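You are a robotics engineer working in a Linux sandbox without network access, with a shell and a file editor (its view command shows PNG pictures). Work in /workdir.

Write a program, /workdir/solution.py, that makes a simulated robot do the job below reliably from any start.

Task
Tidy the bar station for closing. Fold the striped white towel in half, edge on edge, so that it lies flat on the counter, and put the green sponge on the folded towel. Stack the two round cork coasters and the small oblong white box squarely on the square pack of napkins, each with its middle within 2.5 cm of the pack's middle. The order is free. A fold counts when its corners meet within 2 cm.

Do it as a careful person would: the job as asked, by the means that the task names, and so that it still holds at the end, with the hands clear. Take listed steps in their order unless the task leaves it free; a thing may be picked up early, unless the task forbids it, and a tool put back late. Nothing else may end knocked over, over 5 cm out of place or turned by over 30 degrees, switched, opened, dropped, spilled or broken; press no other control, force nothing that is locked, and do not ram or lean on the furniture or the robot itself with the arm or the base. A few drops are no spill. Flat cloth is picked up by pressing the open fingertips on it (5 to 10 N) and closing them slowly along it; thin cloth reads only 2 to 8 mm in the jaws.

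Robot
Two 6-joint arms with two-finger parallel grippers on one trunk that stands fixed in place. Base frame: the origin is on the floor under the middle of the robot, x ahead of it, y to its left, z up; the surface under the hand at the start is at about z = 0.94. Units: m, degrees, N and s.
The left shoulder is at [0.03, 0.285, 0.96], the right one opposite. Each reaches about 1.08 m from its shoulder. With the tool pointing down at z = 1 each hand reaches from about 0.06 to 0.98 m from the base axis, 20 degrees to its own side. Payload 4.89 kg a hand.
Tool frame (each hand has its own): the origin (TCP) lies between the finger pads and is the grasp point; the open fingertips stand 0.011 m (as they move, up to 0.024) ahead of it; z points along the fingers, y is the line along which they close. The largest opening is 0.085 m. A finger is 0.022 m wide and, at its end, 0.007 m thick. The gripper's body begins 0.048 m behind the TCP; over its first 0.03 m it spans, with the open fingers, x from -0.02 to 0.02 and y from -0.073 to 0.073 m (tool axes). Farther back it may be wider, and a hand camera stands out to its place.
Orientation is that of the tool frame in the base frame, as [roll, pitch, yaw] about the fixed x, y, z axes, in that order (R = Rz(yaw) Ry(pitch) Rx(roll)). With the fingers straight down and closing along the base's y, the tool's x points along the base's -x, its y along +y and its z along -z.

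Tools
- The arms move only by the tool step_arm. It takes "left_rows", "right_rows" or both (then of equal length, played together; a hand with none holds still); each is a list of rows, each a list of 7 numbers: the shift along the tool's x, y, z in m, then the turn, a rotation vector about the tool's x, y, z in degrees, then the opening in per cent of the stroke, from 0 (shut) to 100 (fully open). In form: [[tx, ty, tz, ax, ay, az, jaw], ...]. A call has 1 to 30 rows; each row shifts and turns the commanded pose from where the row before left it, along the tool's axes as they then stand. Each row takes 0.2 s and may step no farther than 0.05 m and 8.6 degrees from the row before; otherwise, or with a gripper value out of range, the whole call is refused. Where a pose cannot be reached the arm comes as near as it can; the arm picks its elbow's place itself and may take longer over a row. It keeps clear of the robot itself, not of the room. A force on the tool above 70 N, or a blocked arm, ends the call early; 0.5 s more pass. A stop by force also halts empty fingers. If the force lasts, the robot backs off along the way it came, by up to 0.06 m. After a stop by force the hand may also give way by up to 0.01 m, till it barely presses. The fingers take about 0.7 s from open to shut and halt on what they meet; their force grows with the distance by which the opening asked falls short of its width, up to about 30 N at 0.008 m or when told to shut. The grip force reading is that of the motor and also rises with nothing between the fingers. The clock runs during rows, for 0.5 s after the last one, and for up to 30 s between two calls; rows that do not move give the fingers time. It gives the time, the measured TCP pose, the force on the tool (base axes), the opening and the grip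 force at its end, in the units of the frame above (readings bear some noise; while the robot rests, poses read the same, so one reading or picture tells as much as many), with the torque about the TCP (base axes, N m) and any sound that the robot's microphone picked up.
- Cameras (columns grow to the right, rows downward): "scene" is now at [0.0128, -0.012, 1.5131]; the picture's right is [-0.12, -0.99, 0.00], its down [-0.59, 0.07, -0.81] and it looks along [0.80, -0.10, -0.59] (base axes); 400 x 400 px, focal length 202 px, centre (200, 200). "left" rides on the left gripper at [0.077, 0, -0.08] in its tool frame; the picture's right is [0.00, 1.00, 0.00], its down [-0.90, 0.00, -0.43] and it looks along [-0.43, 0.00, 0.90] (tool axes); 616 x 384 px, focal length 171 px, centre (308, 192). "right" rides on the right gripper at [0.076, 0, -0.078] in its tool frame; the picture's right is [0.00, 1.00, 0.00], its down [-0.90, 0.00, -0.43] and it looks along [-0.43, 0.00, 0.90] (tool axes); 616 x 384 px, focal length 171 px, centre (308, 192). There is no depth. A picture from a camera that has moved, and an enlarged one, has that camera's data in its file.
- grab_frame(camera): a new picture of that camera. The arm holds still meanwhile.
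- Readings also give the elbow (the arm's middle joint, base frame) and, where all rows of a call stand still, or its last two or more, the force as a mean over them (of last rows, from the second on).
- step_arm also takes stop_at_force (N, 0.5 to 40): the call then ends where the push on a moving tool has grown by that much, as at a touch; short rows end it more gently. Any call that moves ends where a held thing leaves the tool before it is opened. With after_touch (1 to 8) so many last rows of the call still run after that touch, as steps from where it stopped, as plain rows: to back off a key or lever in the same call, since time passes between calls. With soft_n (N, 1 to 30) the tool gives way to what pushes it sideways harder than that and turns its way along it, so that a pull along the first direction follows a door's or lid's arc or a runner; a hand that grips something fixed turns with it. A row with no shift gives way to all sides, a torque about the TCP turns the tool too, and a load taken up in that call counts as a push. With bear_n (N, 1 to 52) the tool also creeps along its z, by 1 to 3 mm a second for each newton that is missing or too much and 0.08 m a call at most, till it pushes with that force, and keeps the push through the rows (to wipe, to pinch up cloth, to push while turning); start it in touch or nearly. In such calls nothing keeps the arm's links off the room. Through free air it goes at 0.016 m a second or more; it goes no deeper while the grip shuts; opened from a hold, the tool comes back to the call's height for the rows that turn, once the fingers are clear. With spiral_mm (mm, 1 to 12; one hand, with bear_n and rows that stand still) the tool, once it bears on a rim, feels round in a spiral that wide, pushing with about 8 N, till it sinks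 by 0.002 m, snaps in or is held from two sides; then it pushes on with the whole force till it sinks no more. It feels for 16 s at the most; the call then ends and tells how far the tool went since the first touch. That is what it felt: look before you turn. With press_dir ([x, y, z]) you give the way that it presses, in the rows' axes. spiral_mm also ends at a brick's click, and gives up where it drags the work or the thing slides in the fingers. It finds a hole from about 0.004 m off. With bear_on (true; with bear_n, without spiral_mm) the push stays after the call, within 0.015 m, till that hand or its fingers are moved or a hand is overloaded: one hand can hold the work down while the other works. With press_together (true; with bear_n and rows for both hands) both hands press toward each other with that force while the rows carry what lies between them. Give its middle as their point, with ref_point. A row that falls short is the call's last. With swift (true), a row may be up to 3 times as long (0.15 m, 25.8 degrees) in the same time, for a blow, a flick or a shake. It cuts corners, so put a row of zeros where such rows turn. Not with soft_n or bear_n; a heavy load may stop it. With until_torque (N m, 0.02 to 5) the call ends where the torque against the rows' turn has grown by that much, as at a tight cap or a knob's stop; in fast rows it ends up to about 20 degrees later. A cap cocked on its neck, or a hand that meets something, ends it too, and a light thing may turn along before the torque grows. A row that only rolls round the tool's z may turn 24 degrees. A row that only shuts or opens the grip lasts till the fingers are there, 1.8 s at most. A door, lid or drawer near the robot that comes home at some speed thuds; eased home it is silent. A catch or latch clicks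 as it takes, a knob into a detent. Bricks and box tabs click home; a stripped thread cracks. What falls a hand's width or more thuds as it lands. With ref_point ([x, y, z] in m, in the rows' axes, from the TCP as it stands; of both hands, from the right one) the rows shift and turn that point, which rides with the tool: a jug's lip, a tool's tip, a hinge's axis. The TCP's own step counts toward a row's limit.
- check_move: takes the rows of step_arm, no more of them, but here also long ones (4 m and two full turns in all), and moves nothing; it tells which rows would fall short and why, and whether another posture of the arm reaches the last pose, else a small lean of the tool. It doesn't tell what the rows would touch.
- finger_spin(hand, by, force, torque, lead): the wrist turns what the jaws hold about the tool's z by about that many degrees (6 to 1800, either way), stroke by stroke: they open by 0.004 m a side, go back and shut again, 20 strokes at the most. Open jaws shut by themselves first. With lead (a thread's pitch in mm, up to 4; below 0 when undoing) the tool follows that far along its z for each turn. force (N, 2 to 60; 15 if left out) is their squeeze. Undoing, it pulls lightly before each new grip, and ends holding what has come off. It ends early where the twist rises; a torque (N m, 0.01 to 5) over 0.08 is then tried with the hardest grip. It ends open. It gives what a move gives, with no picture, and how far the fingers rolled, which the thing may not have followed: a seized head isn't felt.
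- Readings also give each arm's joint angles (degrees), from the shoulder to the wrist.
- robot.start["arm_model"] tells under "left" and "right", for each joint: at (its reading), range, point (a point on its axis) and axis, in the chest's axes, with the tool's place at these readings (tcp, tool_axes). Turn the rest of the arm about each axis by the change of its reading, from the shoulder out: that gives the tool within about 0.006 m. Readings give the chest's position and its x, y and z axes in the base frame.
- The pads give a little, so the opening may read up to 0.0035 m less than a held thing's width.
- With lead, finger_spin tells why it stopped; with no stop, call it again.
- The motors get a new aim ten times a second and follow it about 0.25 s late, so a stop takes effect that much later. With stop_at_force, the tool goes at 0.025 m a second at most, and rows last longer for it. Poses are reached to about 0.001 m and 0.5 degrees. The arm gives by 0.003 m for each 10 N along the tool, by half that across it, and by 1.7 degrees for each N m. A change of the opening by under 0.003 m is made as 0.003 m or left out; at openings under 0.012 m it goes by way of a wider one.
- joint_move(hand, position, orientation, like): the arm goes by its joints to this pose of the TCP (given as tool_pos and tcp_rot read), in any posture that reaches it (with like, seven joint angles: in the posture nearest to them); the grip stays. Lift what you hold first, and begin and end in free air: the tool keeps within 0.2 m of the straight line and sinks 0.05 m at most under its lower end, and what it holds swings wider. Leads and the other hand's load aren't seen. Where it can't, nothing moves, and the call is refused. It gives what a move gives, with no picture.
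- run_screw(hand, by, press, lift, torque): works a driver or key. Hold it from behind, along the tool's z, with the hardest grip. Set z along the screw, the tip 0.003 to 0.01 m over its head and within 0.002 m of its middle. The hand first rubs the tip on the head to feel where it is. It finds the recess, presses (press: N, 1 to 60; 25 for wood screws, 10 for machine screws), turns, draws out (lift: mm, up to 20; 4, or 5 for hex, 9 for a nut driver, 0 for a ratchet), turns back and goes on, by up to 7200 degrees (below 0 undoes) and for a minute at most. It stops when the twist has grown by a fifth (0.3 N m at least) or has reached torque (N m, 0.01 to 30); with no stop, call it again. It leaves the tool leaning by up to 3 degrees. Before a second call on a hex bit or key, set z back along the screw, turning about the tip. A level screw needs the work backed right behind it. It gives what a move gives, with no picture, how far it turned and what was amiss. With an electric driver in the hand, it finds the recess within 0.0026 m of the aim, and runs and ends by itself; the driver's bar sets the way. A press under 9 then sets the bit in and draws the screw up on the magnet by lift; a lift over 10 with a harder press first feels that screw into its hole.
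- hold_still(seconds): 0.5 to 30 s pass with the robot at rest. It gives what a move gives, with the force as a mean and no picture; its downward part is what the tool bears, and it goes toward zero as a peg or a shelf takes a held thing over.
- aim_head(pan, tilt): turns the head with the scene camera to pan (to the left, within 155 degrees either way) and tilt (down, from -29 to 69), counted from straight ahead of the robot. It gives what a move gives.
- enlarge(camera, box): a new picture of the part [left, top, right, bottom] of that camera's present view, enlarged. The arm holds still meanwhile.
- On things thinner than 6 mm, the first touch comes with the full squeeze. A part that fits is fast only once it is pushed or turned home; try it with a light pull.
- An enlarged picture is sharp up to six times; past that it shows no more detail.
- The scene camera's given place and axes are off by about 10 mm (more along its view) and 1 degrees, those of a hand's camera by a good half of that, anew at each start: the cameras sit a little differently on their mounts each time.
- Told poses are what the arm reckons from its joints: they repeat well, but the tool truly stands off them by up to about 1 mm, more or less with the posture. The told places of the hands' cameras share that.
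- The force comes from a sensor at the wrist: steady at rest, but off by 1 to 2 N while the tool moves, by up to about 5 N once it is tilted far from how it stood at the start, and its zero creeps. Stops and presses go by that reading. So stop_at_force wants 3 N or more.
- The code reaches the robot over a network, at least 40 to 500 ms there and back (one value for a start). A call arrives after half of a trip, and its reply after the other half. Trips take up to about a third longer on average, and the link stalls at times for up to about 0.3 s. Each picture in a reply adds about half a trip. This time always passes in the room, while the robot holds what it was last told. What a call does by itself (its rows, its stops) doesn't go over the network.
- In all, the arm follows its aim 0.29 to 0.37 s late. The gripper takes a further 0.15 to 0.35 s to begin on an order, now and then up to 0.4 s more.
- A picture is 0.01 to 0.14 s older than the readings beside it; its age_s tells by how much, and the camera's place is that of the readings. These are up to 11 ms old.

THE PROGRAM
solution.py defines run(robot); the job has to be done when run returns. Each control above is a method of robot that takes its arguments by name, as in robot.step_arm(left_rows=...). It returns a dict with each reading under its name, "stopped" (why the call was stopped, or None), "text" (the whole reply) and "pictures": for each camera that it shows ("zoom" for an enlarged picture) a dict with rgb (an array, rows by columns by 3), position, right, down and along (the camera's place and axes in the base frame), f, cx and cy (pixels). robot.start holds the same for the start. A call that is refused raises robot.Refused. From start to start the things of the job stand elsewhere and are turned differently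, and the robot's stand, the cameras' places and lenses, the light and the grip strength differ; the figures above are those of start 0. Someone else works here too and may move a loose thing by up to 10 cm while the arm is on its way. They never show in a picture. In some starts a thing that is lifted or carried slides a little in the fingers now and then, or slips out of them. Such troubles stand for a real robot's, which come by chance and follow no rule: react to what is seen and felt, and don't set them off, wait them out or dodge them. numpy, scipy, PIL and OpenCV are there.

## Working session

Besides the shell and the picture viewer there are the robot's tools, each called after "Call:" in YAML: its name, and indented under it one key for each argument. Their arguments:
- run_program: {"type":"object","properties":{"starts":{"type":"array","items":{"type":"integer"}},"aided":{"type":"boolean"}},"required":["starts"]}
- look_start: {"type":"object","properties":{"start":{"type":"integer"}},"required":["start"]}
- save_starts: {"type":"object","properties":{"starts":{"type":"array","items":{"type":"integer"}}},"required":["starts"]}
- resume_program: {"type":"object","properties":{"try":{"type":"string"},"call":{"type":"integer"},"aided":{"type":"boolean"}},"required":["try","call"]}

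Start 0 reads:
time: 0.0
left_tool_pos: [0.43, 0.2007, 1.2389]
left_tcp_rot: [180.0, 0.0, 180.0]
left_force: [0.0, 0.0, 0.0]
left_wrist_torque: [0.0, 0.0, 0.0]
left_grip_width: 0.0852
left_grasp_force: 0.0
left_joint angles: [12.5, -9.5, 0.0, 84.4, 74.9, 90.0, 12.5]
left_elbow: [-0.0098, 0.428, 1.379]
right_tool_pos: [0.5994, -0.2804, 1.1654]
right_tcp_rot: [-180.0, 0.0, -180.0]
right_force: [0.0, 0.0, 0.0]
right_wrist_torque: [0.0, 0.0, 0.0]
right_grip_width: 0.0852
right_grasp_force: 0.1
right_joint angles: [0.6, 6.7, 0.0, 79.6, 86.3, 90.0, 0.6]
right_elbow: [0.1088, -0.4131, 1.382]
chest position: [0.0002, 0.0001, 0.96]
chest axes: [[1.0, -0.0002, 0.0], [0.0002, 1.0, 0.0], [0.0, 0.0, 1.0]]
head pan, tilt: [-6.9, 36.2]
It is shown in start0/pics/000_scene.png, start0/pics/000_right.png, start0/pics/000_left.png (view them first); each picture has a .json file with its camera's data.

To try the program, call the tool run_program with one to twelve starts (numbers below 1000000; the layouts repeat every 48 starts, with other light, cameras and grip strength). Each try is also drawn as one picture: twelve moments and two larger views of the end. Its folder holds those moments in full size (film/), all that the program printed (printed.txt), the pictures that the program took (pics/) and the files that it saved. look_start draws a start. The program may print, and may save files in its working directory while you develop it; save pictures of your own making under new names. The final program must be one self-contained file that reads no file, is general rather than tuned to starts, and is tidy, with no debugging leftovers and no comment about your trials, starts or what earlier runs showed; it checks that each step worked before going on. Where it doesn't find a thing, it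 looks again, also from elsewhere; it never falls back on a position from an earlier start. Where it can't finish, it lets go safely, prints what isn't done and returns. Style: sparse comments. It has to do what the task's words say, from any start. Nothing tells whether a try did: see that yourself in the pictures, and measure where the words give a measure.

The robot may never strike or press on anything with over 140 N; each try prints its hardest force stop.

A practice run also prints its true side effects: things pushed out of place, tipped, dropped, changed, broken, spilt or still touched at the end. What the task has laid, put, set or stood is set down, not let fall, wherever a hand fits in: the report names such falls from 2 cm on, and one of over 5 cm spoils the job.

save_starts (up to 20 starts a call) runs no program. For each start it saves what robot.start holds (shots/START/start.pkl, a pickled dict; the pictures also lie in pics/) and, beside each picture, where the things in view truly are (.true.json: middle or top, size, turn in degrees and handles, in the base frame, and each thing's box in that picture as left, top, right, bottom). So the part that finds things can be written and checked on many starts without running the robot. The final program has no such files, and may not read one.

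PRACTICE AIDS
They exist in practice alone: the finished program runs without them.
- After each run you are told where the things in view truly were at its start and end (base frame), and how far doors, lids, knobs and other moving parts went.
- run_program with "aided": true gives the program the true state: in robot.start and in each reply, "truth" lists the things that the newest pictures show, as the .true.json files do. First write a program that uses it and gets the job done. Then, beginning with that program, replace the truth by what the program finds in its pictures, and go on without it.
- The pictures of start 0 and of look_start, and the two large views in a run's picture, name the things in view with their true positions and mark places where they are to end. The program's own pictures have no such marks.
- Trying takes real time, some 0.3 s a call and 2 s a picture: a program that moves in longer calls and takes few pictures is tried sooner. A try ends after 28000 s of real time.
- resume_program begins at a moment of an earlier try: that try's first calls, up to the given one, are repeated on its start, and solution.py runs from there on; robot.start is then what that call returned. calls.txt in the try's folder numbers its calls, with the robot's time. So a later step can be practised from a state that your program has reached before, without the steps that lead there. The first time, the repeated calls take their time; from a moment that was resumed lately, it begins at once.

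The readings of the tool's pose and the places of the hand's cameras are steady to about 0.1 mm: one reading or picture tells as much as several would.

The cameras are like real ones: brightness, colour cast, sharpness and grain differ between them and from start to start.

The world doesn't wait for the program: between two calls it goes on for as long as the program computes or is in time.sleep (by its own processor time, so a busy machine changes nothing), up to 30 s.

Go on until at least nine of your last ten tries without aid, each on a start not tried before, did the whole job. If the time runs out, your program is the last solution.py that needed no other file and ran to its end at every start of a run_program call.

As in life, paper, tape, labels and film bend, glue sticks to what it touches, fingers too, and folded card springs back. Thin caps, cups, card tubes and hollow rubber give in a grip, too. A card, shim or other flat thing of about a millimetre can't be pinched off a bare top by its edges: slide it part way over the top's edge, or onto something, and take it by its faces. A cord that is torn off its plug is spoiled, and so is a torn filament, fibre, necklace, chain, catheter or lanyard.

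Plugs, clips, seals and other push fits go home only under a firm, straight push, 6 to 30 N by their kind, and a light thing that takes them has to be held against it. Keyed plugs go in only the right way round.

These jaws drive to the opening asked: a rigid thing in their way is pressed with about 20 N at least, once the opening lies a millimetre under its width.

```bash
cd /workdir; ls -laR . | head -50; cat start0/pics/*.json; nproc; free -g; python3 -V
```

```text
.:
total 16
drwxr-xr-x  4 agent agent 4096 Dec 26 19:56 .
drwxr-xr-x 22 root  root  4096 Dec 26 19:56 ..
drwxr-xr-x  2 agent agent 4096 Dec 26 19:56 pics
drwxr-xr-x  3 agent agent 4096 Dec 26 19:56 start0

./pics:
total 8
drwxr-xr-x 2 agent agent 4096 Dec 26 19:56 .
drwxr-xr-x 4 agent agent 4096 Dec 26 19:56 ..

./start0:
total 12
drwxr-xr-x 3 agent agent 4096 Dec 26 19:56 .
drwxr-xr-x 4 agent agent 4096 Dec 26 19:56 ..
drwxr-xr-x 2 agent agent 4096 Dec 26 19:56 pics

./start0/pics:
total 972
drwxr-xr-x 2 agent agent   4096 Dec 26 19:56 .
drwxr-xr-x 3 agent agent   4096 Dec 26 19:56 ..
-rw-r--r-- 1 agent agent    189 Jan  1  1970 000_left.json
-rw-r--r-- 1 agent agent 348670 Jan  1  1970 000_left.png
-rw-r--r-- 1 agent agent    194 Jan  1  1970 000_right.json
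-rw-r--r-- 1 agent agent 316656 Jan  1  1970 000_right.png
-rw-r--r-- 1 agent agent    198 Jan  1  1970 000_scene.json
-rw-r--r-- 1 agent agent 299815 Jan  1  1970 000_scene.png
{"position": [0.3536, 0.2007, 1.3187], "right": [0.0001, 1.0, 0.0], "down": [0.9025, -0.0001, 0.4308], "along": [0.4308, 0.0, -0.9025], "f": 171.0, "cx": 308.0, "cy": 192.0, "age_s": 0.023}{"position": [0.5223, -0.281, 1.2429], "right": [-0.0005, 1.0, 0.0008], "down": [0.9021, 0.0002, 0.4314], "along": [0.4314, 0.001, -0.9021], "f": 171.0, "cx": 308.0, "cy": 192.0, "age_s": 0.045}{"position": [0.0128, -0.012, 1.5131], "right": [-0.1205, -0.9927, 0.0], "down": [-0.5863, 0.0712, -0.807], "along": [0.8011, -0.0973, -0.5906], "f": 201.8, "cx": 200.0, "cy": 200.0, "age_s": 0.048}2
               total        used        free      shared  buff/cache   available
Mem:               3           0           3           0           0           3
Swap:              0           0           0
Python 3.13.15
```

View /workdir/start0/pics/000_scene.png

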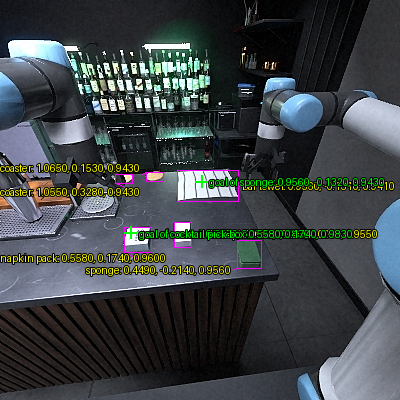

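View /workdir/start0/pics/000_right.png

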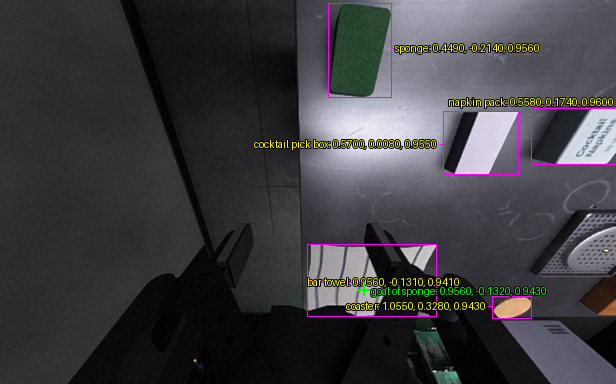

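View /workdir/start0/pics/000_left.png

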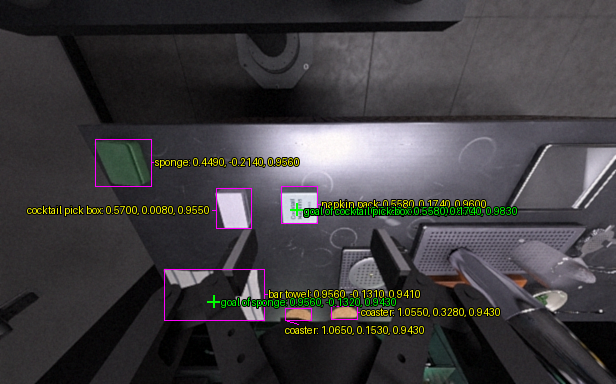

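Call:
save_starts:
  starts: [0,1,2,3,4,5,6,7,8,9,10,11,12,13,14,15,16,17,18,19]

```text
shots/0: start.pkl, pics/000_scene.true.json, pics/000_right.true.json, pics/000_left.true.json
shots/1: start.pkl, pics/000_scene.true.json, pics/000_right.true.json, pics/000_left.true.json
shots/2: start.pkl, pics/000_scene.true.json, pics/000_right.true.json, pics/000_left.true.json
shots/3: start.pkl, pics/000_scene.true.json, pics/000_right.true.json, pics/000_left.true.json
shots/4: start.pkl, pics/000_scene.true.json, pics/000_right.true.json, pics/000_left.true.json
shots/5: start.pkl, pics/000_scene.true.json, pics/000_right.true.json, pics/000_left.true.json
shots/6: start.pkl, pics/000_scene.true.json, pics/000_right.true.json, pics/000_left.true.json
shots/7: start.pkl, pics/000_scene.true.json, pics/000_right.true.json, pics/000_left.true.json
shots/8: start.pkl, pics/000_scene.true.json, pics/000_right.true.json, pics/000_left.true.json
shots/9: start.pkl, pics/000_scene.true.json, pics/000_right.true.json, pics/000_left.true.json
shots/10: start.pkl, pics/000_scene.true.json, pics/000_right.true.json, pics/000_left.true.json
shots/11: start.pkl, pics/000_scene.true.json, pics/000_right.true.json, pics/000_left.true.json
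shots/12: start.pkl, pics/000_scene.true.json, pics/000_right.true.json, pics/000_left.true.json
shots/13: start.pkl, pics/000_scene.true.json, pics/000_right.true.json, pics/000_left.true.json
shots/14: start.pkl, pics/000_scene.true.json, pics/000_right.true.json, pics/000_left.true.json
shots/15: start.pkl, pics/000_scene.true.json, pics/000_right.true.json, pics/000_left.true.json
shots/16: start.pkl, pics/000_scene.true.json, pics/000_right.true.json, pics/000_left.true.json
shots/17: start.pkl, pics/000_scene.true.json, pics/000_right.true.json, pics/000_left.true.json
shots/18: start.pkl, pics/000_scene.true.json, pics/000_right.true.json, pics/000_left.true.json
shots/19: start.pkl, pics/000_scene.true.json, pics/000_right.true.json, pics/000_left.true.json
```

Call:
look_start:
  start: 1

```text
time: 0.0
left_tool_pos: [0.4917, 0.2691, 1.2413]
left_tcp_rot: [180.0, 0.0, -180.0]
left_force: [0.0, 0.0, 0.0]
left_wrist_torque: [0.0, 0.0, 0.0]
left_grip_width: 0.0852
left_grasp_force: 0.0
left_joint angles: [2.2, -5.6, 0.0, 80.8, 75.1, 90.0, 2.3]
left_elbow: [0.0181, 0.4152, 1.3829]
right_tool_pos: [0.4483, -0.1538, 1.2427]
right_tcp_rot: [-180.0, 0.0, -180.0]
right_force: [0.0, 0.0, 0.0]
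right_wrist_torque: [0.0, 0.0, 0.0]
right_grip_width: 0.0852
right_grasp_force: 0.1
right_joint angles: [17.9, -3.7, 0.0, 78.8, 75.1, 90.0, 17.9]
right_elbow: [0.032, -0.422, 1.384]
chest position: [-0.0001, 0.0001, 0.9599]
chest axes: [[1.0, 0.0004, 0.0], [-0.0004, 1.0, 0.0], [0.0, 0.0, 1.0]]
head pan, tilt: [5.0, 46.9]
pictures: runs/002_start1/pics/000_scene.png, runs/002_start1/pics/000_right.png, runs/002_start1/pics/000_left.png
```

Call:
save_starts:
  starts: [20,21,22,23,24,25,26,27,28,29,30,31,32,33,34,35,36,37,38,39]

```text
shots/20: start.pkl, pics/000_scene.true.json, pics/000_right.true.json, pics/000_left.true.json
shots/21: start.pkl, pics/000_scene.true.json, pics/000_right.true.json, pics/000_left.true.json
shots/22: start.pkl, pics/000_scene.true.json, pics/000_right.true.json, pics/000_left.true.json
shots/23: start.pkl, pics/000_scene.true.json, pics/000_right.true.json, pics/000_left.true.json
shots/24: start.pkl, pics/000_scene.true.json, pics/000_right.true.json, pics/000_left.true.json
shots/25: start.pkl, pics/000_scene.true.json, pics/000_right.true.json, pics/000_left.true.json
shots/26: start.pkl, pics/000_scene.true.json, pics/000_right.true.json, pics/000_left.true.json
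shots/27: start.pkl, pics/000_scene.true.json, pics/000_right.true.json, pics/000_left.true.json
shots/28: start.pkl, pics/000_scene.true.json, pics/000_right.true.json, pics/000_left.true.json
shots/29: start.pkl, pics/000_scene.true.json, pics/000_right.true.json, pics/000_left.true.json
shots/30: start.pkl, pics/000_scene.true.json, pics/000_right.true.json, pics/000_left.true.json
shots/31: start.pkl, pics/000_scene.true.json, pics/000_right.true.json, pics/000_left.true.json
shots/32: start.pkl, pics/000_scene.true.json, pics/000_right.true.json, pics/000_left.true.json
shots/33: start.pkl, pics/000_scene.true.json, pics/000_right.true.json, pics/000_left.true.json
shots/34: start.pkl, pics/000_scene.true.json, pics/000_right.true.json, pics/000_left.true.json
shots/35: start.pkl, pics/000_scene.true.json, pics/000_right.true.json, pics/000_left.true.json
shots/36: start.pkl, pics/000_scene.true.json, pics/000_right.true.json, pics/000_left.true.json
shots/37: start.pkl, pics/000_scene.true.json, pics/000_right.true.json, pics/000_left.true.json
shots/38: start.pkl, pics/000_scene.true.json, pics/000_right.true.json, pics/000_left.true.json
shots/39: start.pkl, pics/000_scene.true.json, pics/000_right.true.json, pics/000_left.true.json
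```

```bash
cd /workdir; cat shots/0/pics/000_scene.true.json; echo; python3 -c "
import pickle
s=pickle.load(open('shots/0/start.pkl','rb'))
for k,v in s.items():
    if k=='pictures':
        for c,p in v.items(): print(c,{a:(b if a!='rgb' else b.shape) for a,b in p.items()})
    else: print(k,repr(v))
"
```

```text
{"time_s": 0.0, "things": [{"name": "bar towel", "centre": [0.956, -0.131, 0.941], "corners": [[1.092, -0.283, 0.941], [1.094, 0.018, 0.943], [0.81, 0.026, 0.941], [0.808, -0.275, 0.941]], "top_z": 0.943, "own_corners": [[0.81, 0.026, 0.941], [0.808, -0.275, 0.941], [1.092, -0.283, 0.941], [1.094, 0.018, 0.943]], "lies_open": 1.0, "box": [177, 170, 238, 201]}, {"name": "mixing counter", "top": [0.74, 0.7, 0.94], "size": [1.96, 0.7], "yaw": -90.0}, {"name": "coaster", "centre": [1.065, 0.153, 0.943], "size": [0.1, 0.1, 0.006], "yaw": 76.0, "tilt": 0, "foot_top_z": [0.94, 0.946], "box": [146, 172, 163, 181]}, {"name": "napkin pack", "centre": [0.558, 0.174, 0.96], "size": [0.085, 0.085, 0.04], "yaw": -180.0, "tilt": 0, "foot_top_z": [0.94, 0.98], "box": [124, 227, 151, 252]}, {"name": "coaster", "centre": [1.055, 0.328, 0.943], "size": [0.1, 0.1, 0.006], "yaw": -45.0, "tilt": 0, "foot_top_z": [0.94, 0.946], "box": [115, 174, 132, 183]}, {"name": "cocktail pick box", "centre": [0.57, 0.008, 0.955], "size": [0.06, 0.1, 0.03], "yaw": -90.0, "tilt": 0, "foot_top_z": [0.94, 0.97], "box": [174, 222, 191, 247]}, {"name": "sponge", "centre": [0.449, -0.214, 0.956], "corners": [[0.496, -0.189, 0.943], [0.407, -0.18, 0.943], [0.401, -0.239, 0.943], [0.49, -0.248, 0.957]], "top_z": 0.972, "box": [237, 240, 261, 268]}]}
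stopped None
text 'time: 0.0\nleft_tool_pos: [0.43, 0.2007, 1.2389]\nleft_tcp_rot: [180.0, 0.0, 180.0]\nleft_force: [0.0, 0.0, 0.0]\nleft_wrist_torque: [0.0, 0.0, 0.0]\nleft_grip_width: 0.0852\nleft_grasp_force: 0.0\nleft_joint angles: [12.5, -9.5, 0.0, 84.4, 74.9, 90.0, 12.5]\nleft_elbow: [-0.0098, 0.428, 1.379]\nright_tool_pos: [0.5994, -0.2804, 1.1654]\nright_tcp_rot: [-180.0, 0.0, -180.0]\nright_force: [0.0, 0.0, 0.0]\nright_wrist_torque: [0.0, 0.0, 0.0]\nright_grip_width: 0.0852\nright_grasp_force: 0.1\nright_joint angles: [0.6, 6.7, 0.0, 79.6, 86.3, 90.0, 0.6]\nright_elbow: [0.1088, -0.4131, 1.382]\nchest position: [0.0002, 0.0001, 0.96]\nchest axes: [[1.0, -0.0002, 0.0], [0.0002, 1.0, 0.0], [0.0, 0.0, 1.0]]\nhead pan, tilt: [-6.9, 36.2]'
time 0.0
left_tool_pos [0.43, 0.2007, 1.2389]
left_tcp_rot [180.0, 0.0, 180.0]
left_force [0.0, 0.0, 0.0]
left_wrist_torque [0.0, 0.0, 0.0]
left_grip_width 0.0852
left_grasp_force 0.0
left_joint angles [12.5, -9.5, 0.0, 84.4, 74.9, 90.0, 12.5]
left_elbow [-0.0098, 0.428, 1.379]
right_tool_pos [0.5994, -0.2804, 1.1654]
right_tcp_rot [-180.0, 0.0, -180.0]
right_force [0.0, 0.0, 0.0]
right_wrist_torque [0.0, 0.0, 0.0]
right_grip_width 0.0852
right_grasp_force 0.1
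right_joint angles [0.6, 6.7, 0.0, 79.6, 86.3, 90.0, 0.6]
right_elbow [0.1088, -0.4131, 1.382]
chest position [0.0002, 0.0001, 0.96]
chest axes [[1.0, -0.0002, 0.0], [0.0002, 1.0, 0.0], [0.0, 0.0, 1.0]]
head pan, tilt [-6.9, 36.2]
scene {'position': array([ 0.0128, -0.012 ,  1.5131]), 'right': array([-0.1205, -0.9927,  0.    ]), 'down': array([-0.5863,  0.0712, -0.807 ]), 'along': array([ 0.8011, -0.0973, -0.5906]), 'f': 201.8, 'cx': 200.0, 'cy': 200.0, 'age_s': 0.048, 'rgb': (400, 400, 3)}
right {'position': array([ 0.5223, -0.281 ,  1.2429]), 'right': array([-5.e-04,  1.e+00,  8.e-04]), 'down': array([9.021e-01, 2.000e-04, 4.314e-01]), 'along': array([ 0.4314,  0.001 , -0.9021]), 'f': 171.0, 'cx': 308.0, 'cy': 192.0, 'age_s': 0.045, 'rgb': (384, 616, 3)}
left {'position': array([0.3536, 0.2007, 1.3187]), 'right': array([1.e-04, 1.e+00, 0.e+00]), 'down': array([ 9.025e-01, -1.000e-04,  4.308e-01]), 'along': array([ 0.4308,  0.    , -0.9025]), 'f': 171.0, 'cx': 308.0, 'cy': 192.0, 'age_s': 0.023, 'rgb': (384, 616, 3)}
arm_model {'left': {'at': [12.51, -9.46, 0.0, 84.4, 74.94, 90.0, 12.51], 'range': [[-170.0, 170.0], [-95.0, 112.0], [0.0, 0.0], [2.0, 164.0], [-66.0, 273.0], [-170.0, 170.0], [-175.0, 175.0]], 'point': [[0.06, 0.42, 0.0], [0.0301, 0.2853, 0.0], [0.0301, 0.2853, 0.0], [-0.0097, 0.4283, 0.4192], [0.3598, 0.3463, 0.5211], [0.3323, 0.2223, 0.5211], [0.4299, 0.2007, 0.4211]], 'axis': [[0.0, 0.0, -1.0], [0.2166, 0.9763, 0.0], [0.0, 0.0, 0.0], [0.2166, 0.9763, 0.0], [-0.2166, -0.9763, 0.0], [0.9763, -0.2166, 0.0], [0.0, -0.0001, 1.0]], 'slides': [False, False, False, False, False, False, False], 'tcp': [0.4299, 0.2007, 0.279], 'tool_axes': [[-1.0, 0.0, 0.0], [0.0, 1.0, 0.0001], [0.0, 0.0001, -1.0]]}, 'right': {'at': [0.59, 6.7, 0.0, 79.6, 86.32, 89.96, 0.56], 'range':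 [[-170.0, 170.0], [-95.0, 112.0], [0.0, 0.0], [2.0, 164.0], [-66.0, 273.0], [-170.0, 170.0], [-175.0, 175.0]], 'point': [[0.06, -0.42, 0.0], [0.0586, -0.282, 0.0], [0.0586, -0.282, 0.0], [0.1095, -0.4125, 0.4221], [0.5007, -0.4085, 0.4474], [0.4994, -0.2815, 0.4474], [0.5994, -0.2804, 0.3474]], 'axis': [[0.0, 0.0, 1.0], [-0.0102, 0.9999, 0.0], [0.0, 0.0, 0.0], [-0.0102, 0.9999, 0.0], [0.0102, -0.9999, 0.0], [-0.9999, -0.0102, -0.0003], [0.0003, 0.0007, -1.0]], 'slides': [False, False, False, False, False, False, False], 'tcp': [0.5995, -0.2803, 0.2054], 'tool_axes': [[-1.0, -0.0005, -0.0003], [-0.0005, 1.0, 0.0007], [0.0003, 0.0007, -1.0]]}}
```

Call:
save_starts:
  starts: [40,41,42,43,44,45,46,47,48,49,50,51,52,53,54,55,56,57,58,59]

```text
shots/40: start.pkl, pics/000_scene.true.json, pics/000_right.true.json, pics/000_left.true.json
shots/41: start.pkl, pics/000_scene.true.json, pics/000_right.true.json, pics/000_left.true.json
shots/42: start.pkl, pics/000_scene.true.json, pics/000_right.true.json, pics/000_left.true.json
shots/43: start.pkl, pics/000_scene.true.json, pics/000_right.true.json, pics/000_left.true.json
shots/44: start.pkl, pics/000_scene.true.json, pics/000_right.true.json, pics/000_left.true.json
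shots/45: start.pkl, pics/000_scene.true.json, pics/000_right.true.json, pics/000_left.true.json
shots/46: start.pkl, pics/000_scene.true.json, pics/000_right.true.json, pics/000_left.true.json
shots/47: start.pkl, pics/000_scene.true.json, pics/000_right.true.json, pics/000_left.true.json
shots/48: start.pkl, pics/000_scene.true.json, pics/000_right.true.json, pics/000_left.true.json
shots/49: start.pkl, pics/000_scene.true.json, pics/000_right.true.json, pics/000_left.true.json
shots/50: start.pkl, pics/000_scene.true.json, pics/000_right.true.json, pics/000_left.true.json
shots/51: start.pkl, pics/000_scene.true.json, pics/000_right.true.json, pics/000_left.true.json
shots/52: start.pkl, pics/000_scene.true.json, pics/000_right.true.json, pics/000_left.true.json
shots/53: start.pkl, pics/000_scene.true.json, pics/000_right.true.json, pics/000_left.true.json
shots/54: start.pkl, pics/000_scene.true.json, pics/000_right.true.json, pics/000_left.true.json
shots/55: start.pkl, pics/000_scene.true.json, pics/000_right.true.json, pics/000_left.true.json
shots/56: start.pkl, pics/000_scene.true.json, pics/000_right.true.json, pics/000_left.true.json
shots/57: start.pkl, pics/000_scene.true.json, pics/000_right.true.json, pics/000_left.true.json
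shots/58: start.pkl, pics/000_scene.true.json, pics/000_right.true.json, pics/000_left.true.json
shots/59: start.pkl, pics/000_scene.true.json, pics/000_right.true.json, pics/000_left.true.json
```

```bash
cd /workdir; cat > summ.py <<'E'
import json,glob,pickle,numpy as np
for i in range(60):
    try: s=pickle.load(open(f'shots/{i}/start.pkl','rb'))
    except: continue
    th={}
    for c in ['scene','left','right']:
        for t in json.load(open(f'shots/{i}/pics/000_{c}.true.json'))['things']:
            th[(t['name'],tuple(t.get('centre',t.get('top',[]))))]=t
    print('---',i,'head',s['head pan, tilt'],'L',s['left_tool_pos'],'R',s['right_tool_pos'])
    for (n,c),t in sorted(th.items()):
        if n=='bar towel':
            k=np.array(t['corners']); e=np.roll(k,-1,0)-k
            print('  ',n,c,np.round(np.linalg.norm(e,axis=1),3),round(np.degrees(np.arctan2(e[0,1],e[0,0]))),t['top_z'])
        elif n=='sponge':
            k=np.array(t['corners']); e=np.roll(k,-1,0)-k
            print('  ',n,c,np.round(np.linalg.norm(e,axis=1),3),round(np.degrees(np.arctan2(e[0,1],e[0,0]))),t['top_z'])
        else: print('  ',n,c,t.get('size'),t.get('yaw'))
E
python3 summ.py | head -230
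```

```text
--- 0 head [-6.9, 36.2] L [0.43, 0.2007, 1.2389] R [0.5994, -0.2804, 1.1654]
   bar towel (0.956, -0.131, 0.941) [0.301 0.284 0.301 0.284] 90 0.943
   coaster (1.055, 0.328, 0.943) [0.1, 0.1, 0.006] -45.0
   coaster (1.065, 0.153, 0.943) [0.1, 0.1, 0.006] 76.0
   cocktail pick box (0.57, 0.008, 0.955) [0.06, 0.1, 0.03] -90.0
   mixing counter (0.74, 0.7, 0.94) [1.96, 0.7] -90.0
   napkin pack (0.558, 0.174, 0.96) [0.085, 0.085, 0.04] -180.0
   sponge (0.449, -0.214, 0.956) [0.089 0.059 0.091 0.061] 174 0.972
--- 1 head [5.0, 46.9] L [0.4917, 0.2691, 1.2413] R [0.4483, -0.1538, 1.2427]
   bar towel (0.594, 0.232, 0.941) [0.301 0.283 0.301 0.284] -90 0.943
   coaster (0.489, -0.07, 0.943) [0.1, 0.1, 0.006] 16.0
   coaster (0.568, -0.216, 0.943) [0.1, 0.1, 0.006] -56.0
   cocktail pick box (0.833, 0.128, 0.955) [0.06, 0.1, 0.03] 90.0
   mixing counter (0.81, -0.6, 0.94) [1.96, 0.7] 90.0
   napkin pack (0.867, -0.147, 0.96) [0.085, 0.085, 0.04] 131.0
   rinser plate (0.745, -0.288, 0.963) None None
   sponge (0.952, 0.298, 0.956) [0.089 0.06  0.09  0.062] -10 0.972
--- 2 head [10.0, 35.3] L [0.4567, 0.3248, 1.2266] R [0.3804, -0.0782, 1.2553]
   bar towel (0.544, 0.232, 0.941) [0.301 0.283 0.301 0.284] -90 0.943
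   coaster (0.462, 0.007, 0.943) [0.1, 0.1, 0.006] 69.0
   coaster (0.531, -0.155, 0.943) [0.1, 0.1, 0.006] 85.0
   cocktail pick box (0.807, 0.155, 0.955) [0.06, 0.1, 0.03] 90.0
   napkin pack (0.92, 0.036, 0.96) [0.085, 0.085, 0.04] 97.0
   sponge (0.949, 0.305, 0.956) [0.066 0.09  0.062 0.09 ] -61 0.972
--- 3 head [-6.4, 36.0] L [0.5261, 0.1933, 1.1758] R [0.494, -0.2654, 1.1918]
   bar towel (0.544, 0.132, 0.941) [0.301 0.284 0.301 0.284] -90 0.943
   coaster (0.542, -0.389, 0.943) [0.1, 0.1, 0.006] 117.0
   coaster (0.594, -0.196, 0.943) [0.1, 0.1, 0.006] -92.0
   cocktail pick box (1.012, -0.031, 0.955) [0.06, 0.1, 0.03] 90.0
   ice block (0.64, -0.608, 1.01) [0.075, 0.061, 0.061] 85.0
   napkin pack (0.731, -0.099, 0.96) [0.085, 0.085, 0.04] 138.0
   rinser plate (0.695, -0.388, 0.963) None None
   sponge (0.78, 0.108, 0.956) [0.09  0.061 0.09  0.06 ] -63 0.972
--- 4 head [-2.0, 38.6] L [0.5086, 0.2354, 1.1943] R [0.5163, -0.2176, 1.1549]
   bar towel (0.544, 0.181, 0.941) [0.301 0.284 0.302 0.284] -90 0.943
   coaster (0.527, -0.321, 0.943) [0.1, 0.1, 0.006] -154.0
   coaster (0.576, -0.159, 0.943) [0.1, 0.1, 0.006] 167.0
   cocktail pick box (0.782, 0.014, 0.955) [0.06, 0.1, 0.03] 90.0
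   ice block (0.64, -0.558, 1.01) [0.075, 0.061, 0.061] 85.0
   napkin pack (0.906, -0.043, 0.96) [0.085, 0.085, 0.04] 166.0
   rinser plate (0.695, -0.338, 0.963) None None
   small shaker tin (0.775, -0.575, 1.183) [0.082, 0.08, 0.128] 90.0
   sponge (0.89, 0.263, 0.956) [0.09  0.061 0.089 0.06 ] -41 0.972
--- 5 head [8.0, 41.7] L [0.5229, 0.2012, 1.1485] R [0.5406, -0.1471, 1.1527]
   bar towel (0.544, 0.231, 0.941) [0.301 0.284 0.302 0.284] -90 0.943
   coaster (0.442, -0.037, 0.943) [0.1, 0.1, 0.006] 159.0
   coaster (0.542, -0.199, 0.943) [0.1, 0.1, 0.006] 67.0
   cocktail pick box (1.021, -0.06, 0.955) [0.06, 0.1, 0.03] 90.0
   ice block (0.64, -0.508, 1.01) [0.075, 0.061, 0.061] 85.0
   mixing counter (0.76, -0.6, 0.94) [1.96, 0.7] 90.0
   napkin pack (0.738, -0.127, 0.96) [0.085, 0.085, 0.04] -166.0
   rinser plate (0.695, -0.288, 0.963) None None
   small shaker tin (0.775, -0.525, 1.183) [0.082, 0.08, 0.128] 90.0
   sponge (0.99, 0.157, 0.956) [0.091 0.061 0.09  0.059] -83 0.972
--- 6 head [1.5, 39.6] L [0.5013, 0.251, 1.1885] R [0.5233, -0.2004, 1.1503]
   bar towel (0.594, 0.231, 0.941) [0.301 0.284 0.302 0.284] -90 0.943
   coaster (0.506, -0.147, 0.943) [0.1, 0.1, 0.006] 108.0
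   coaster (0.598, -0.309, 0.943) [0.1, 0.1, 0.006] 142.0
   cocktail pick box (0.975, 0.006, 0.955) [0.06, 0.1, 0.03] 90.0
   cutting board (0.629, -0.584, 0.96) [0.35, 0.205, 0.04] 92.0
   ice block (0.69, -0.508, 1.01) [0.075, 0.061, 0.061] 85.0
   napkin pack (0.864, 0.106, 0.96) [0.085, 0.085, 0.04] -106.0
   rinser plate (0.745, -0.288, 0.963) None None
   small shaker tin (0.825, -0.525, 1.183) [0.082, 0.08, 0.128] 90.0
   sponge (0.933, 0.3, 0.956) [0.09  0.065 0.089 0.062] -63 0.972
--- 7 head [-1.7, 36.1] L [0.5341, 0.1704, 1.1775] R [0.5113, -0.2297, 1.1919]
   bar towel (0.544, 0.181, 0.941) [0.301 0.284 0.302 0.284] -90 0.943
   coaster (0.451, -0.095, 0.943) [0.1, 0.1, 0.006] -73.0
   coaster (0.493, -0.275, 0.943) [0.1, 0.1, 0.006] 129.0
   cocktail pick box (0.921, -0.164, 0.955) [0.06, 0.1, 0.03] 90.0
   ice block (0.64, -0.558, 1.01) [0.075, 0.061, 0.061] 85.0
   napkin pack (0.605, -0.051, 0.96) [0.085, 0.085, 0.04] 14.0
   rinser plate (0.695, -0.338, 0.963) None None
   small shaker tin (0.775, -0.575, 1.183) [0.082, 0.08, 0.128] 90.0
   sponge (1.0, 0.097, 0.956) [0.06  0.091 0.061 0.09 ] -23 0.972
--- 8 head [3.6, 37.4] L [0.4905, 0.2721, 1.2344] R [0.5298, -0.1833, 1.1788]
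   bar towel (0.544, 0.231, 0.941) [0.301 0.284 0.302 0.284] -90 0.943
   coaster (0.451, -0.182, 0.943) [0.1, 0.1, 0.006] 4.0
   coaster (0.505, -0.319, 0.943) [0.1, 0.1, 0.006] -36.0
   cocktail pick box (0.937, 0.033, 0.955) [0.06, 0.1, 0.03] 90.0
   ice block (0.64, -0.508, 1.01) [0.075, 0.061, 0.061] 85.0
   mixing counter (0.76, -0.6, 0.94) [1.96, 0.7] 90.0
   napkin pack (0.513, -0.023, 0.96) [0.085, 0.085, 0.04] 25.0
   rinser plate (0.695, -0.288, 0.963) None None
   shaker tin (0.775, -0.525, 1.05) [0.092, 0.09, 0.175] 90.0
   small shaker tin (0.775, -0.525, 1.183) [0.082, 0.08, 0.128] 90.0
   sponge (0.865, 0.231, 0.956) [0.09  0.06  0.091 0.062] -50 0.972
--- 9 head [-0.3, 39.6] L [0.435, 0.19, 1.2313] R [0.5289, -0.1855, 1.1496]
   bar towel (0.544, 0.231, 0.941) [0.301 0.284 0.302 0.284] -90 0.943
   coaster (0.437, -0.311, 0.943) [0.1, 0.1, 0.006] 161.0
   coaster (0.462, -0.138, 0.943) [0.1, 0.1, 0.006] -49.0
   cocktail pick box (1.014, 0.13, 0.955) [0.06, 0.1, 0.03] 90.0
   cutting board (0.579, -0.584, 0.96) [0.35, 0.205, 0.04] 92.0
   ice block (0.64, -0.508, 1.01) [0.075, 0.061, 0.061] 85.0
   napkin pack (0.655, -0.015, 0.96) [0.085, 0.085, 0.04] 163.0
   rinser plate (0.695, -0.288, 0.963) None None
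   shaker tin (0.775, -0.525, 1.05) [0.092, 0.09, 0.175] 90.0
   small shaker tin (0.775, -0.525, 1.183) [0.082, 0.08, 0.128] 90.0
   sponge (0.878, 0.259, 0.956) [0.06  0.09  0.062 0.09 ] -53 0.972
--- 10 head [-3.7, 48.4] L [0.5254, 0.1945, 1.1802] R [0.501, -0.2512, 1.2132]
   bar towel (0.956, -0.131, 0.941) [0.301 0.284 0.301 0.284] 90 0.943
   coaster (0.843, 0.165, 0.943) [0.1, 0.1, 0.006] -18.0
   coaster (1.015, 0.386, 0.943) [0.1, 0.1, 0.006] -85.0
   cocktail pick box (0.422, 0.024, 0.955) [0.06, 0.1, 0.03] -90.0
   mixing counter (0.74, 0.7, 0.94) [1.96, 0.7] -90.0
   napkin pack (0.688, -0.043, 0.96) [0.085, 0.085, 0.04] 73.0
   rinser plate (0.805, 0.388, 0.963) None None
   sponge (0.672, -0.265, 0.956) [0.089 0.062 0.09  0.065] 160 0.972
--- 11 head [5.4, 44.7] L [0.492, 0.2682, 1.236] R [0.5321, -0.175, 1.1904]
   bar towel (0.594, 0.231, 0.941) [0.301 0.284 0.302 0.284] -90 0.943
   coaster (0.53, -0.259, 0.943) [0.1, 0.1, 0.006] 136.0
   coaster (0.571, -0.101, 0.943) [0.1, 0.1, 0.006] -53.0
   cocktail pick box (1.053, 0.183, 0.955) [0.06, 0.1, 0.03] 90.0
   ice block (0.69, -0.508, 1.01) [0.075, 0.061, 0.061] 85.0
   mixing counter (0.81, -0.6, 0.94) [1.96, 0.7] 90.0
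   napkin pack (0.706, -0.007, 0.96) [0.085, 0.085, 0.04] -169.0
   rinser plate (0.745, -0.288, 0.963) None None
   sponge (0.857, 0.233, 0.956) [0.066 0.09  0.062 0.09 ] -79 0.972
--- 12 head [7.1, 39.2] L [0.535, 0.2816, 1.1576] R [0.4654, -0.0913, 1.1817]
   bar towel (0.544, 0.281, 0.941) [0.301 0.284 0.302 0.284] -90 0.943
   coaster (0.456, -0.201, 0.943) [0.1, 0.1, 0.006] 144.0
   coaster (0.553, -0.047, 0.943) [0.1, 0.1, 0.006] 4.0
   cocktail pick box (0.833, 0.063, 0.955) [0.06, 0.1, 0.03] 90.0
   ice block (0.64, -0.458, 1.01) [0.075, 0.061, 0.061] 85.0
   napkin pack (0.825, -0.102, 0.96) [0.085, 0.085, 0.04] 29.0
   rinser plate (0.695, -0.238, 0.963) None None
   sponge (0.993, 0.404, 0.956) [0.09  0.061 0.09  0.062] -58 0.972
--- 13 head [5.9, 39.5] L [0.4533, 0.3294, 1.2211] R [0.5442, -0.1354, 1.1548]
   bar towel (0.594, 0.281, 0.941) [0.301 0.284 0.302 0.284] -90 0.943
   coaster (0.553, -0.256, 0.943) [0.1, 0.1, 0.006] 136.0
   coaster (0.636, -0.051, 0.943) [0.1, 0.1, 0.006] 82.0
   cocktail pick box (0.838, 0.093, 0.955) [0.06, 0.1, 0.03] 90.0
   ice block (0.69, -0.458, 1.01) [0.075, 0.061, 0.061] 85.0
   mixing counter (0.81, -0.55, 0.94) [1.96, 0.7] 90.0
   napkin pack (0.914, -0.029, 0.96) [0.085, 0.085, 0.04] -19.0
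   rinser plate (0.745, -0.238, 0.963) None None
   small shaker tin (0.825, -0.475, 1.183) [0.082, 0.08, 0.128] 90.0
   sponge (0.898, 0.292, 0.956) [0.094 0.065 0.09  0.06 ] -66 0.972
--- 14 head [4.0, 39.4] L [0.4629, 0.3159, 1.1683] R [0.4686, -0.0704, 1.1573]
   bar towel (0.544, 0.231, 0.941) [0.301 0.284 0.302 0.284] -90 0.943
   coaster (0.504, -0.285, 0.943) [0.1, 0.1, 0.006] 43.0
   coaster (0.545, -0.104, 0.943) [0.1, 0.1, 0.006] 134.0
   cocktail pick box (0.932, 0.247, 0.955) [0.06, 0.1, 0.03] 90.0
   napkin pack (0.816, 0.126, 0.96) [0.085, 0.085, 0.04] -31.0
   rinser plate (0.695, -0.288, 0.963) None None
   sponge (0.931, 0.342, 0.956) [0.065 0.09  0.061 0.09 ] -7 0.972
--- 15 head [4.3, 37.9] L [0.4991, 0.2563, 1.2373] R [0.4606, -0.1134, 1.1841]
   bar towel (0.594, 0.281, 0.941) [0.301 0.284 0.302 0.284] -90 0.943
   coaster (0.506, -0.248, 0.943) [0.1, 0.1, 0.006] -16.0
   coaster (0.509, -0.1, 0.943) [0.1, 0.1, 0.006] -52.0
   cocktail pick box (0.796, 0.325, 0.955) [0.06, 0.1, 0.03] 90.0
   ice block (0.69, -0.458, 1.01) [0.075, 0.061, 0.061] 85.0
   mixing counter (0.81, -0.55, 0.94) [1.96, 0.7] 90.0
   napkin pack (0.679, -0.081, 0.96) [0.085, 0.085, 0.04] 54.0
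   rinser plate (0.745, -0.238, 0.963) None None
   sponge (1.004, 0.233, 0.956) [0.089 0.06  0.09  0.062] -27 0.972
--- 16 head [-2.8, 35.3] L [0.4473, 0.1565, 1.2024] R [0.4936, -0.2638, 1.2092]
   bar towel (0.544, 0.132, 0.941) [0.301 0.284 0.301 0.284] -90 0.943
   coaster (0.469, -0.314, 0.943) [0.1, 0.1, 0.006] 76.0
   coaster (0.507, -0.155, 0.943) [0.1, 0.1, 0.006] -10.0
   cocktail pick box (0.987, 0.124, 0.955) [0.06, 0.1, 0.03] 90.0
   ice block (0.64, -0.608, 1.01) [0.075, 0.061, 0.061] 85.0
   napkin pack (0.871, -0.219, 0.96) [0.085, 0.085, 0.04] 28.0
   rinser plate (0.695, -0.388, 0.963) None None
   sponge (0.999, -0.012, 0.956) [0.09  0.062 0.089 0.06 ] -54 0.972
--- 17 head [6.0, 35.6] L [0.5134, 0.2265, 1.1917] R [0.3782, -0.0864, 1.2523]
   bar towel (0.544, 0.232, 0.941) [0.301 0.283 0.301 0.284] -90 0.943
   coaster (0.48, 0.001, 0.943) [0.1, 0.1, 0.006] 49.0
   coaster (0.506, -0.199, 0.943) [0.1, 0.1, 0.006] 170.0
   cocktail pick box (0.994, -0.035, 0.955) [0.06, 0.1, 0.03] 90.0
   napkin pack (0.875, -0.05, 0.96) [0.085, 0.085, 0.04] 179.0
   sponge (0.824, 0.156, 0.956) [0.062 0.09  0.06  0.091] -57 0.972
--- 18 head [6.5, 48.9] L [0.5624, 0.3072, 1.1619] R [0.5086, -0.2356, 1.1579]
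   bar towel (0.544, 0.231, 0.941) [0.301 0.284 0.302 0.284] -90 0.943
   coaster (0.455, -0.069, 0.943) [0.1, 0.1, 0.006] -152.0
   coaster (0.516, -0.226, 0.943) [0.1, 0.1, 0.006] -107.0
   cocktail pick box (0.763, -0.081, 0.955) [0.06, 0.1, 0.03] 90.0
   cutting board (0.579, -0.584, 0.96) [0.35, 0.205, 0.04] 92.0
   ice block (0.64, -0.508, 1.01) [0.075, 0.061, 0.061] 85.0
   napkin pack (0.899, -0.104, 0.96) [0.085, 0.085, 0.04] -118.0
   rinser plate (0.695, -0.288, 0.963) None None
   shaker tin (0.775, -0.525, 1.05) [0.092, 0.09, 0.175] 90.0
   small shaker tin (0.775, -0.525, 1.183) [0.082, 0.08, 0.128] 90.0
   sponge (0.982, 0.253, 0.956) [0.066 0.089 0.062 0.09 ] -24 0.972
--- 19 head [4.0, 50.4] L [0.5308, 0.389, 1.1864] R [0.4558, -0.1295, 1.2294]
   bar towel (0.544, 0.232, 0.941) [0.301 0.283 0.301 0.284] -90 0.943
   coaster (0.445, -0.252, 0.943) [0.1, 0.1, 0.006] 160.0
   coaster (0.448, -0.023, 0.943) [0.1, 0.1, 0.006] -119.0
   cocktail pick box (0.937, 0.312, 0.955) [0.06, 0.1, 0.03] 90.0
   napkin pack (0.835, 0.025, 0.96) [0.085, 0.085, 0.04] -124.0
   rinser plate (0.695, -0.288, 0.963) None None
   sponge (0.759, 0.276, 0.956) [0.061 0.09  0.062 0.09 ] -70 0.972
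--- 20 head [2.8, 39.2] L [0.4937, 0.2654, 1.2085] R [0.5219, -0.2047, 1.1891]
   bar towel (0.544, 0.231, 0.941) [0.301 0.284 0.302 0.284] -90 0.943
   coaster (0.521, -0.305, 0.943) [0.1, 0.1, 0.006] -98.0
   coaster (0.529, -0.023, 0.943) [0.1, 0.1, 0.006] 63.0
   cocktail pick box (0.846, 0.031, 0.955) [0.06, 0.1, 0.03] 90.0
   cutting board (0.579, -0.584, 0.96) [0.35, 0.205, 0.04] 92.0
   ice block (0.64, -0.508, 1.01) [0.075, 0.061, 0.061] 85.0
   napkin pack (0.67, -0.098, 0.96) [0.085, 0.085, 0.04] -62.0
   rinser plate (0.695, -0.288, 0.963) None None
   shaker tin (0.775, -0.525, 1.05) [0.092, 0.09, 0.175] 90.0
   small shaker tin (0.775, -0.525, 1.183) [0.082, 0.08, 0.128] 90.0
   sponge (0.816, 0.122, 0.956) [0.09  0.062 0.089 0.06 ] -5 0.972
--- 21 head [4.6, 44.5] L [0.4898, 0.2715, 1.2508] R [0.4423, -0.1718, 1.2323]
   bar towel (0.544, 0.231, 0.941) [0.301 0.284 0.302 0.284] -90 0.943
   coaster (0.481, -0.036, 0.943) [0.1, 0.1, 0.006] 159.0
   coaster (0.512, -0.235, 0.943) [0.1, 0.1, 0.006] 53.0
   cocktail pick box (0.889, -0.068, 0.955) [0.06, 0.1, 0.03] 90.0
   ice block (0.64, -0.508, 1.01) [0.075, 0.061, 0.061] 85.0
   napkin pack (0.625, -0.057, 0.96) [0.085, 0.085, 0.04] 43.0
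   rinser plate (0.695, -0.288, 0.963) None None
   sponge (0.75, 0.189, 0.956) [0.09  0.066 0.09  0.062] -79 0.972
--- 22 head [7.2, 46.8] L [0.4771, 0.2943, 1.1688] R [0.4358, -0.1872, 1.2317]
   bar towel (0.544, 0.181, 0.941) [0.301 0.284 0.302 0.284] -90 0.943
   coaster (0.466, -0.035, 0.943) [0.1, 0.1, 0.006] 88.0
   coaster (0.47, -0.205, 0.943) [0.1, 0.1, 0.006] 6.0
   cocktail pick box (1.0, 0.094, 0.955) [0.06, 0.1, 0.03] 90.0
   napkin pack (0.881, -0.116, 0.96) [0.085, 0.085, 0.04] -121.0
   rinser plate (0.695, -0.338, 0.963) None None
   sponge (0.796, 0.221, 0.956) [0.089 0.061 0.09  0.065] -49 0.972
--- 23 head [4.8, 29.3] L [0.3749, 0.1015, 1.2348] R [0.5206, -0.208, 1.169]
   bar towel (0.716, -0.017, 0.941) [0.301 0.284 0.302 0.284] -46 0.943
   coaster (0.833, -0.252, 0.943) [0.1, 0.1, 0.006] 111.0
   coaster (1.033, -0.383, 0.943) [0.1, 0.1, 0.006] -3.0
   cocktail pick box (0.985, 0.199, 0.955) [0.06, 0.1, 0.03] 135.0
   napkin pack (0.919, -0.116, 0.96) [0.085, 0.085, 0.04] -30.0
--- 24 head [-5.6, 39.0] L [0.4815, 0.2869, 1.2014] R [0.4524, -0.141, 1.2073]
   bar towel (0.956, -0.131, 0.941) [0.301 0.284 0.302 0.284] 90 0.943
   coaster (1.014, 0.371, 0.943) [0.1, 0.1, 0.006] 100.0Traceback (most recent call last):
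  File "/workdir/summ.py", line 17, in <module>
    else: print('  ',n,c,t.get('size'),t.get('yaw'))
          ~~~~~^^^^^^^^^^^^^^^^^^^^^^^^^^^^^^^^^^^^^
BrokenPipeError: [Errno 32] Broken pipe
```

```bash
cd /workdir; cat > summ2.py <<'E'
import json,glob,pickle,numpy as np
for i in range(23,60):
    s=pickle.load(open(f'shots/{i}/start.pkl','rb'))
    th={}
    for c in ['scene','left','right']:
        for t in json.load(open(f'shots/{i}/pics/000_{c}.true.json'))['things']:
            th[(t['name'],tuple(t.get('centre',t.get('top',[]))))]=t
    o=f'{i}: '
    for (n,c),t in sorted(th.items()):
        if n=='bar towel':
            k=np.array(t['corners']); e=np.roll(k,-1,0)-k
            o+=f'T{c[:2]}@{round(np.degrees(np.arctan2(e[0,1],e[0,0])))} z{c[2]} '
        elif n in('sponge','coaster','cocktail pick box','napkin pack','rinser plate'):
            o+=f'{n[:3]}{c[:2]} '
    print(o.replace(', ',','))
E
python3 summ2.py
python3 -c "
from PIL import Image
ims=[Image.open(f'shots/{i}/pics/000_scene.png') for i in [0,1,2,3,5,9,10,12,16,23,24,30]]
W=Image.new('RGB',(1600,1200))
for k,im in enumerate(ims): W.paste(im,(400*(k%4),400*(k//4)))
W.save('m1.png')"
```

```text
23: T(0.716,-0.017)@-46 z0.941 coa(0.833,-0.252) coa(1.033,-0.383) coc(0.985,0.199) nap(0.919,-0.116) 
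24: T(0.956,-0.131)@90 z0.941 coa(1.014,0.371) coa(1.018,0.148) coc(0.435,0.051) nap(0.73,0.235) rin(0.805,0.388) spo(0.689,-0.13) 
25: T(0.956,-0.131)@90 z0.941 coa(0.969,0.262) coa(1.063,0.113) coc(0.421,0.054) nap(0.822,0.092) rin(0.805,0.388) spo(0.693,0.049) 
26: T(0.544,0.281)@-90 z0.941 coa(0.492,-0.188) coa(0.58,-0.016) coc(0.879,-0.013) nap(0.725,-0.015) rin(0.695,-0.238) spo(0.751,0.143) 
27: T(0.544,0.231)@-90 z0.941 coa(0.451,-0.092) coa(0.513,-0.284) coc(0.934,0.293) nap(0.694,0.007) rin(0.695,-0.288) spo(0.94,0.194) 
28: T(0.544,0.231)@-90 z0.941 coa(0.475,-0.006) coa(0.494,-0.163) coc(0.874,-0.085) nap(0.649,0.011) rin(0.695,-0.288) spo(0.908,0.145) 
29: T(0.544,0.281)@-90 z0.941 coa(0.464,-0.275) coa(0.574,-0.025) coc(0.881,0.203) nap(0.837,0.063) rin(0.695,-0.238) spo(0.766,0.407) 
30: T(0.544,0.131)@-90 z0.941 coa(0.463,-0.382) coa(0.484,-0.128) coc(0.805,0.046) nap(0.856,-0.264) rin(0.695,-0.388) spo(0.963,0.044) 
31: T(0.544,0.231)@-90 z0.941 coa(0.433,-0.32) coa(0.581,-0.052) coc(0.757,0.032) nap(0.914,-0.105) rin(0.695,-0.288) spo(0.919,0.323) 
32: T(0.544,0.181)@-90 z0.941 coa(0.532,-0.303) coa(0.646,-0.116) coc(0.927,-0.148) nap(0.879,0.039) rin(0.695,-0.338) spo(0.978,0.305) 
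33: T(0.594,0.181)@-90 z0.941 coa(0.562,-0.345) coa(0.724,-0.037) coc(0.921,-0.104) nap(0.751,-0.168) rin(0.745,-0.338) spo(1.081,0.215) 
34: T(0.956,-0.131)@90 z0.941 coa(0.95,0.271) coa(1.029,0.089) coc(0.423,0.095) nap(0.593,0.239) rin(0.805,0.388) spo(0.58,-0.221) 
35: T(0.594,0.181)@-90 z0.941 coa(0.509,-0.093) coa(0.566,-0.326) coc(0.805,0.066) nap(0.888,-0.206) rin(0.745,-0.338) spo(0.938,0.21) 
36: T(0.544,0.231)@-90 z0.941 coa(0.439,-0.34) coa(0.554,-0.171) coc(0.881,0.103) nap(0.902,-0.09) rin(0.695,-0.288) spo(0.956,0.255) 
37: T(0.594,0.231)@-90 z0.941 coa(0.532,-0.266) coa(0.578,0.0) coc(0.808,-0.089) nap(0.94,-0.136) rin(0.745,-0.288) spo(0.799,0.15) 
38: T(0.544,0.281)@-90 z0.941 coa(0.46,0.05) coa(0.511,-0.144) coc(0.978,0.178) nap(0.801,0.004) rin(0.695,-0.238) spo(0.829,0.135) 
39: T(0.956,-0.131)@90 z0.941 coa(0.901,0.165) coa(1.06,0.327) coc(0.424,0.021) nap(0.718,0.151) spo(0.56,0.006) 
40: T(0.544,0.281)@-90 z0.941 coa(0.452,-0.066) coa(0.454,-0.243) coc(0.92,0.212) nap(0.865,-0.106) rin(0.695,-0.238) spo(0.789,0.13) 
41: T(0.544,0.281)@-90 z0.941 coa(0.465,0.001) coa(0.538,-0.253) coc(0.963,-0.003) nap(0.687,-0.057) rin(0.695,-0.238) spo(1.003,0.322) 
42: T(0.544,0.182)@-90 z0.941 coa(0.441,-0.338) coa(0.537,-0.134) coc(1.036,0.131) nap(0.929,-0.084) rin(0.695,-0.338) spo(0.869,0.16) 
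43: T(0.594,0.281)@-90 z0.941 coa(0.564,-0.225) coa(0.625,-0.04) coc(0.932,0.309) nap(0.832,0.01) rin(0.745,-0.238) spo(1.041,0.189) 
44: T(0.956,-0.131)@90 z0.941 coa(0.975,0.198) coa(1.018,0.36) coc(0.446,0.021) nap(0.597,0.015) spo(0.648,-0.21) 
45: T(0.544,0.231)@-90 z0.941 coa(0.462,-0.146) coa(0.543,0.002) coc(0.935,0.22) nap(0.833,0.12) rin(0.695,-0.288) spo(1.015,0.115) 
46: T(0.594,0.231)@-90 z0.941 coa(0.533,-0.159) coa(0.541,0.001) coc(1.09,0.225) nap(0.953,0.015) rin(0.745,-0.288) spo(0.819,0.294) 
47: T(0.544,0.231)@-90 z0.941 coa(0.477,-0.144) coa(0.516,-0.297) coc(0.888,-0.105) nap(0.609,-0.053) rin(0.695,-0.288) spo(0.792,0.196) 
48: T(0.956,-0.131)@90 z0.941 coa(1.055,0.328) coa(1.065,0.153) coc(0.57,0.008) nap(0.558,0.174) spo(0.449,-0.214) 
49: T(0.594,0.232)@-90 z0.941 coa(0.489,-0.07) coa(0.568,-0.216) coc(0.833,0.128) nap(0.867,-0.147) rin(0.745,-0.288) spo(0.952,0.298) 
50: T(0.544,0.231)@-90 z0.941 coa(0.462,0.007) coa(0.531,-0.155) coc(0.807,0.155) nap(0.92,0.036) rin(0.695,-0.288) spo(0.949,0.305) 
51: T(0.544,0.131)@-90 z0.941 coa(0.542,-0.389) coa(0.594,-0.196) coc(1.012,-0.031) nap(0.731,-0.099) rin(0.695,-0.388) spo(0.78,0.108) 
52: T(0.544,0.182)@-90 z0.941 coa(0.527,-0.321) coa(0.576,-0.159) coc(0.782,0.014) nap(0.906,-0.043) rin(0.695,-0.338) spo(0.89,0.263) 
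53: T(0.544,0.231)@-90 z0.941 coa(0.442,-0.037) coa(0.542,-0.199) coc(1.021,-0.06) nap(0.738,-0.127) rin(0.695,-0.288) spo(0.99,0.157) 
54: T(0.594,0.231)@-90 z0.941 coa(0.506,-0.147) coa(0.598,-0.309) coc(0.975,0.006) nap(0.864,0.106) spo(0.933,0.3) 
55: T(0.544,0.181)@-90 z0.941 coa(0.451,-0.095) coa(0.493,-0.275) coc(0.921,-0.164) nap(0.605,-0.051) rin(0.695,-0.338) spo(1.0,0.097) 
56: T(0.544,0.231)@-90 z0.941 coa(0.451,-0.182) coa(0.505,-0.319) coc(0.937,0.033) nap(0.513,-0.023) rin(0.695,-0.288) spo(0.865,0.231) 
57: T(0.544,0.231)@-90 z0.941 coa(0.437,-0.311) coa(0.462,-0.138) coc(1.014,0.13) nap(0.655,-0.015) rin(0.695,-0.288) spo(0.878,0.259) 
58: T(0.956,-0.131)@90 z0.941 coa(0.843,0.165) coa(1.015,0.386) coc(0.422,0.024) nap(0.688,-0.043) rin(0.805,0.388) spo(0.672,-0.265) 
59: T(0.594,0.231)@-90 z0.941 coa(0.53,-0.259) coa(0.571,-0.101) coc(1.053,0.183) nap(0.706,-0.007) rin(0.745,-0.288) spo(0.857,0.233) 
```

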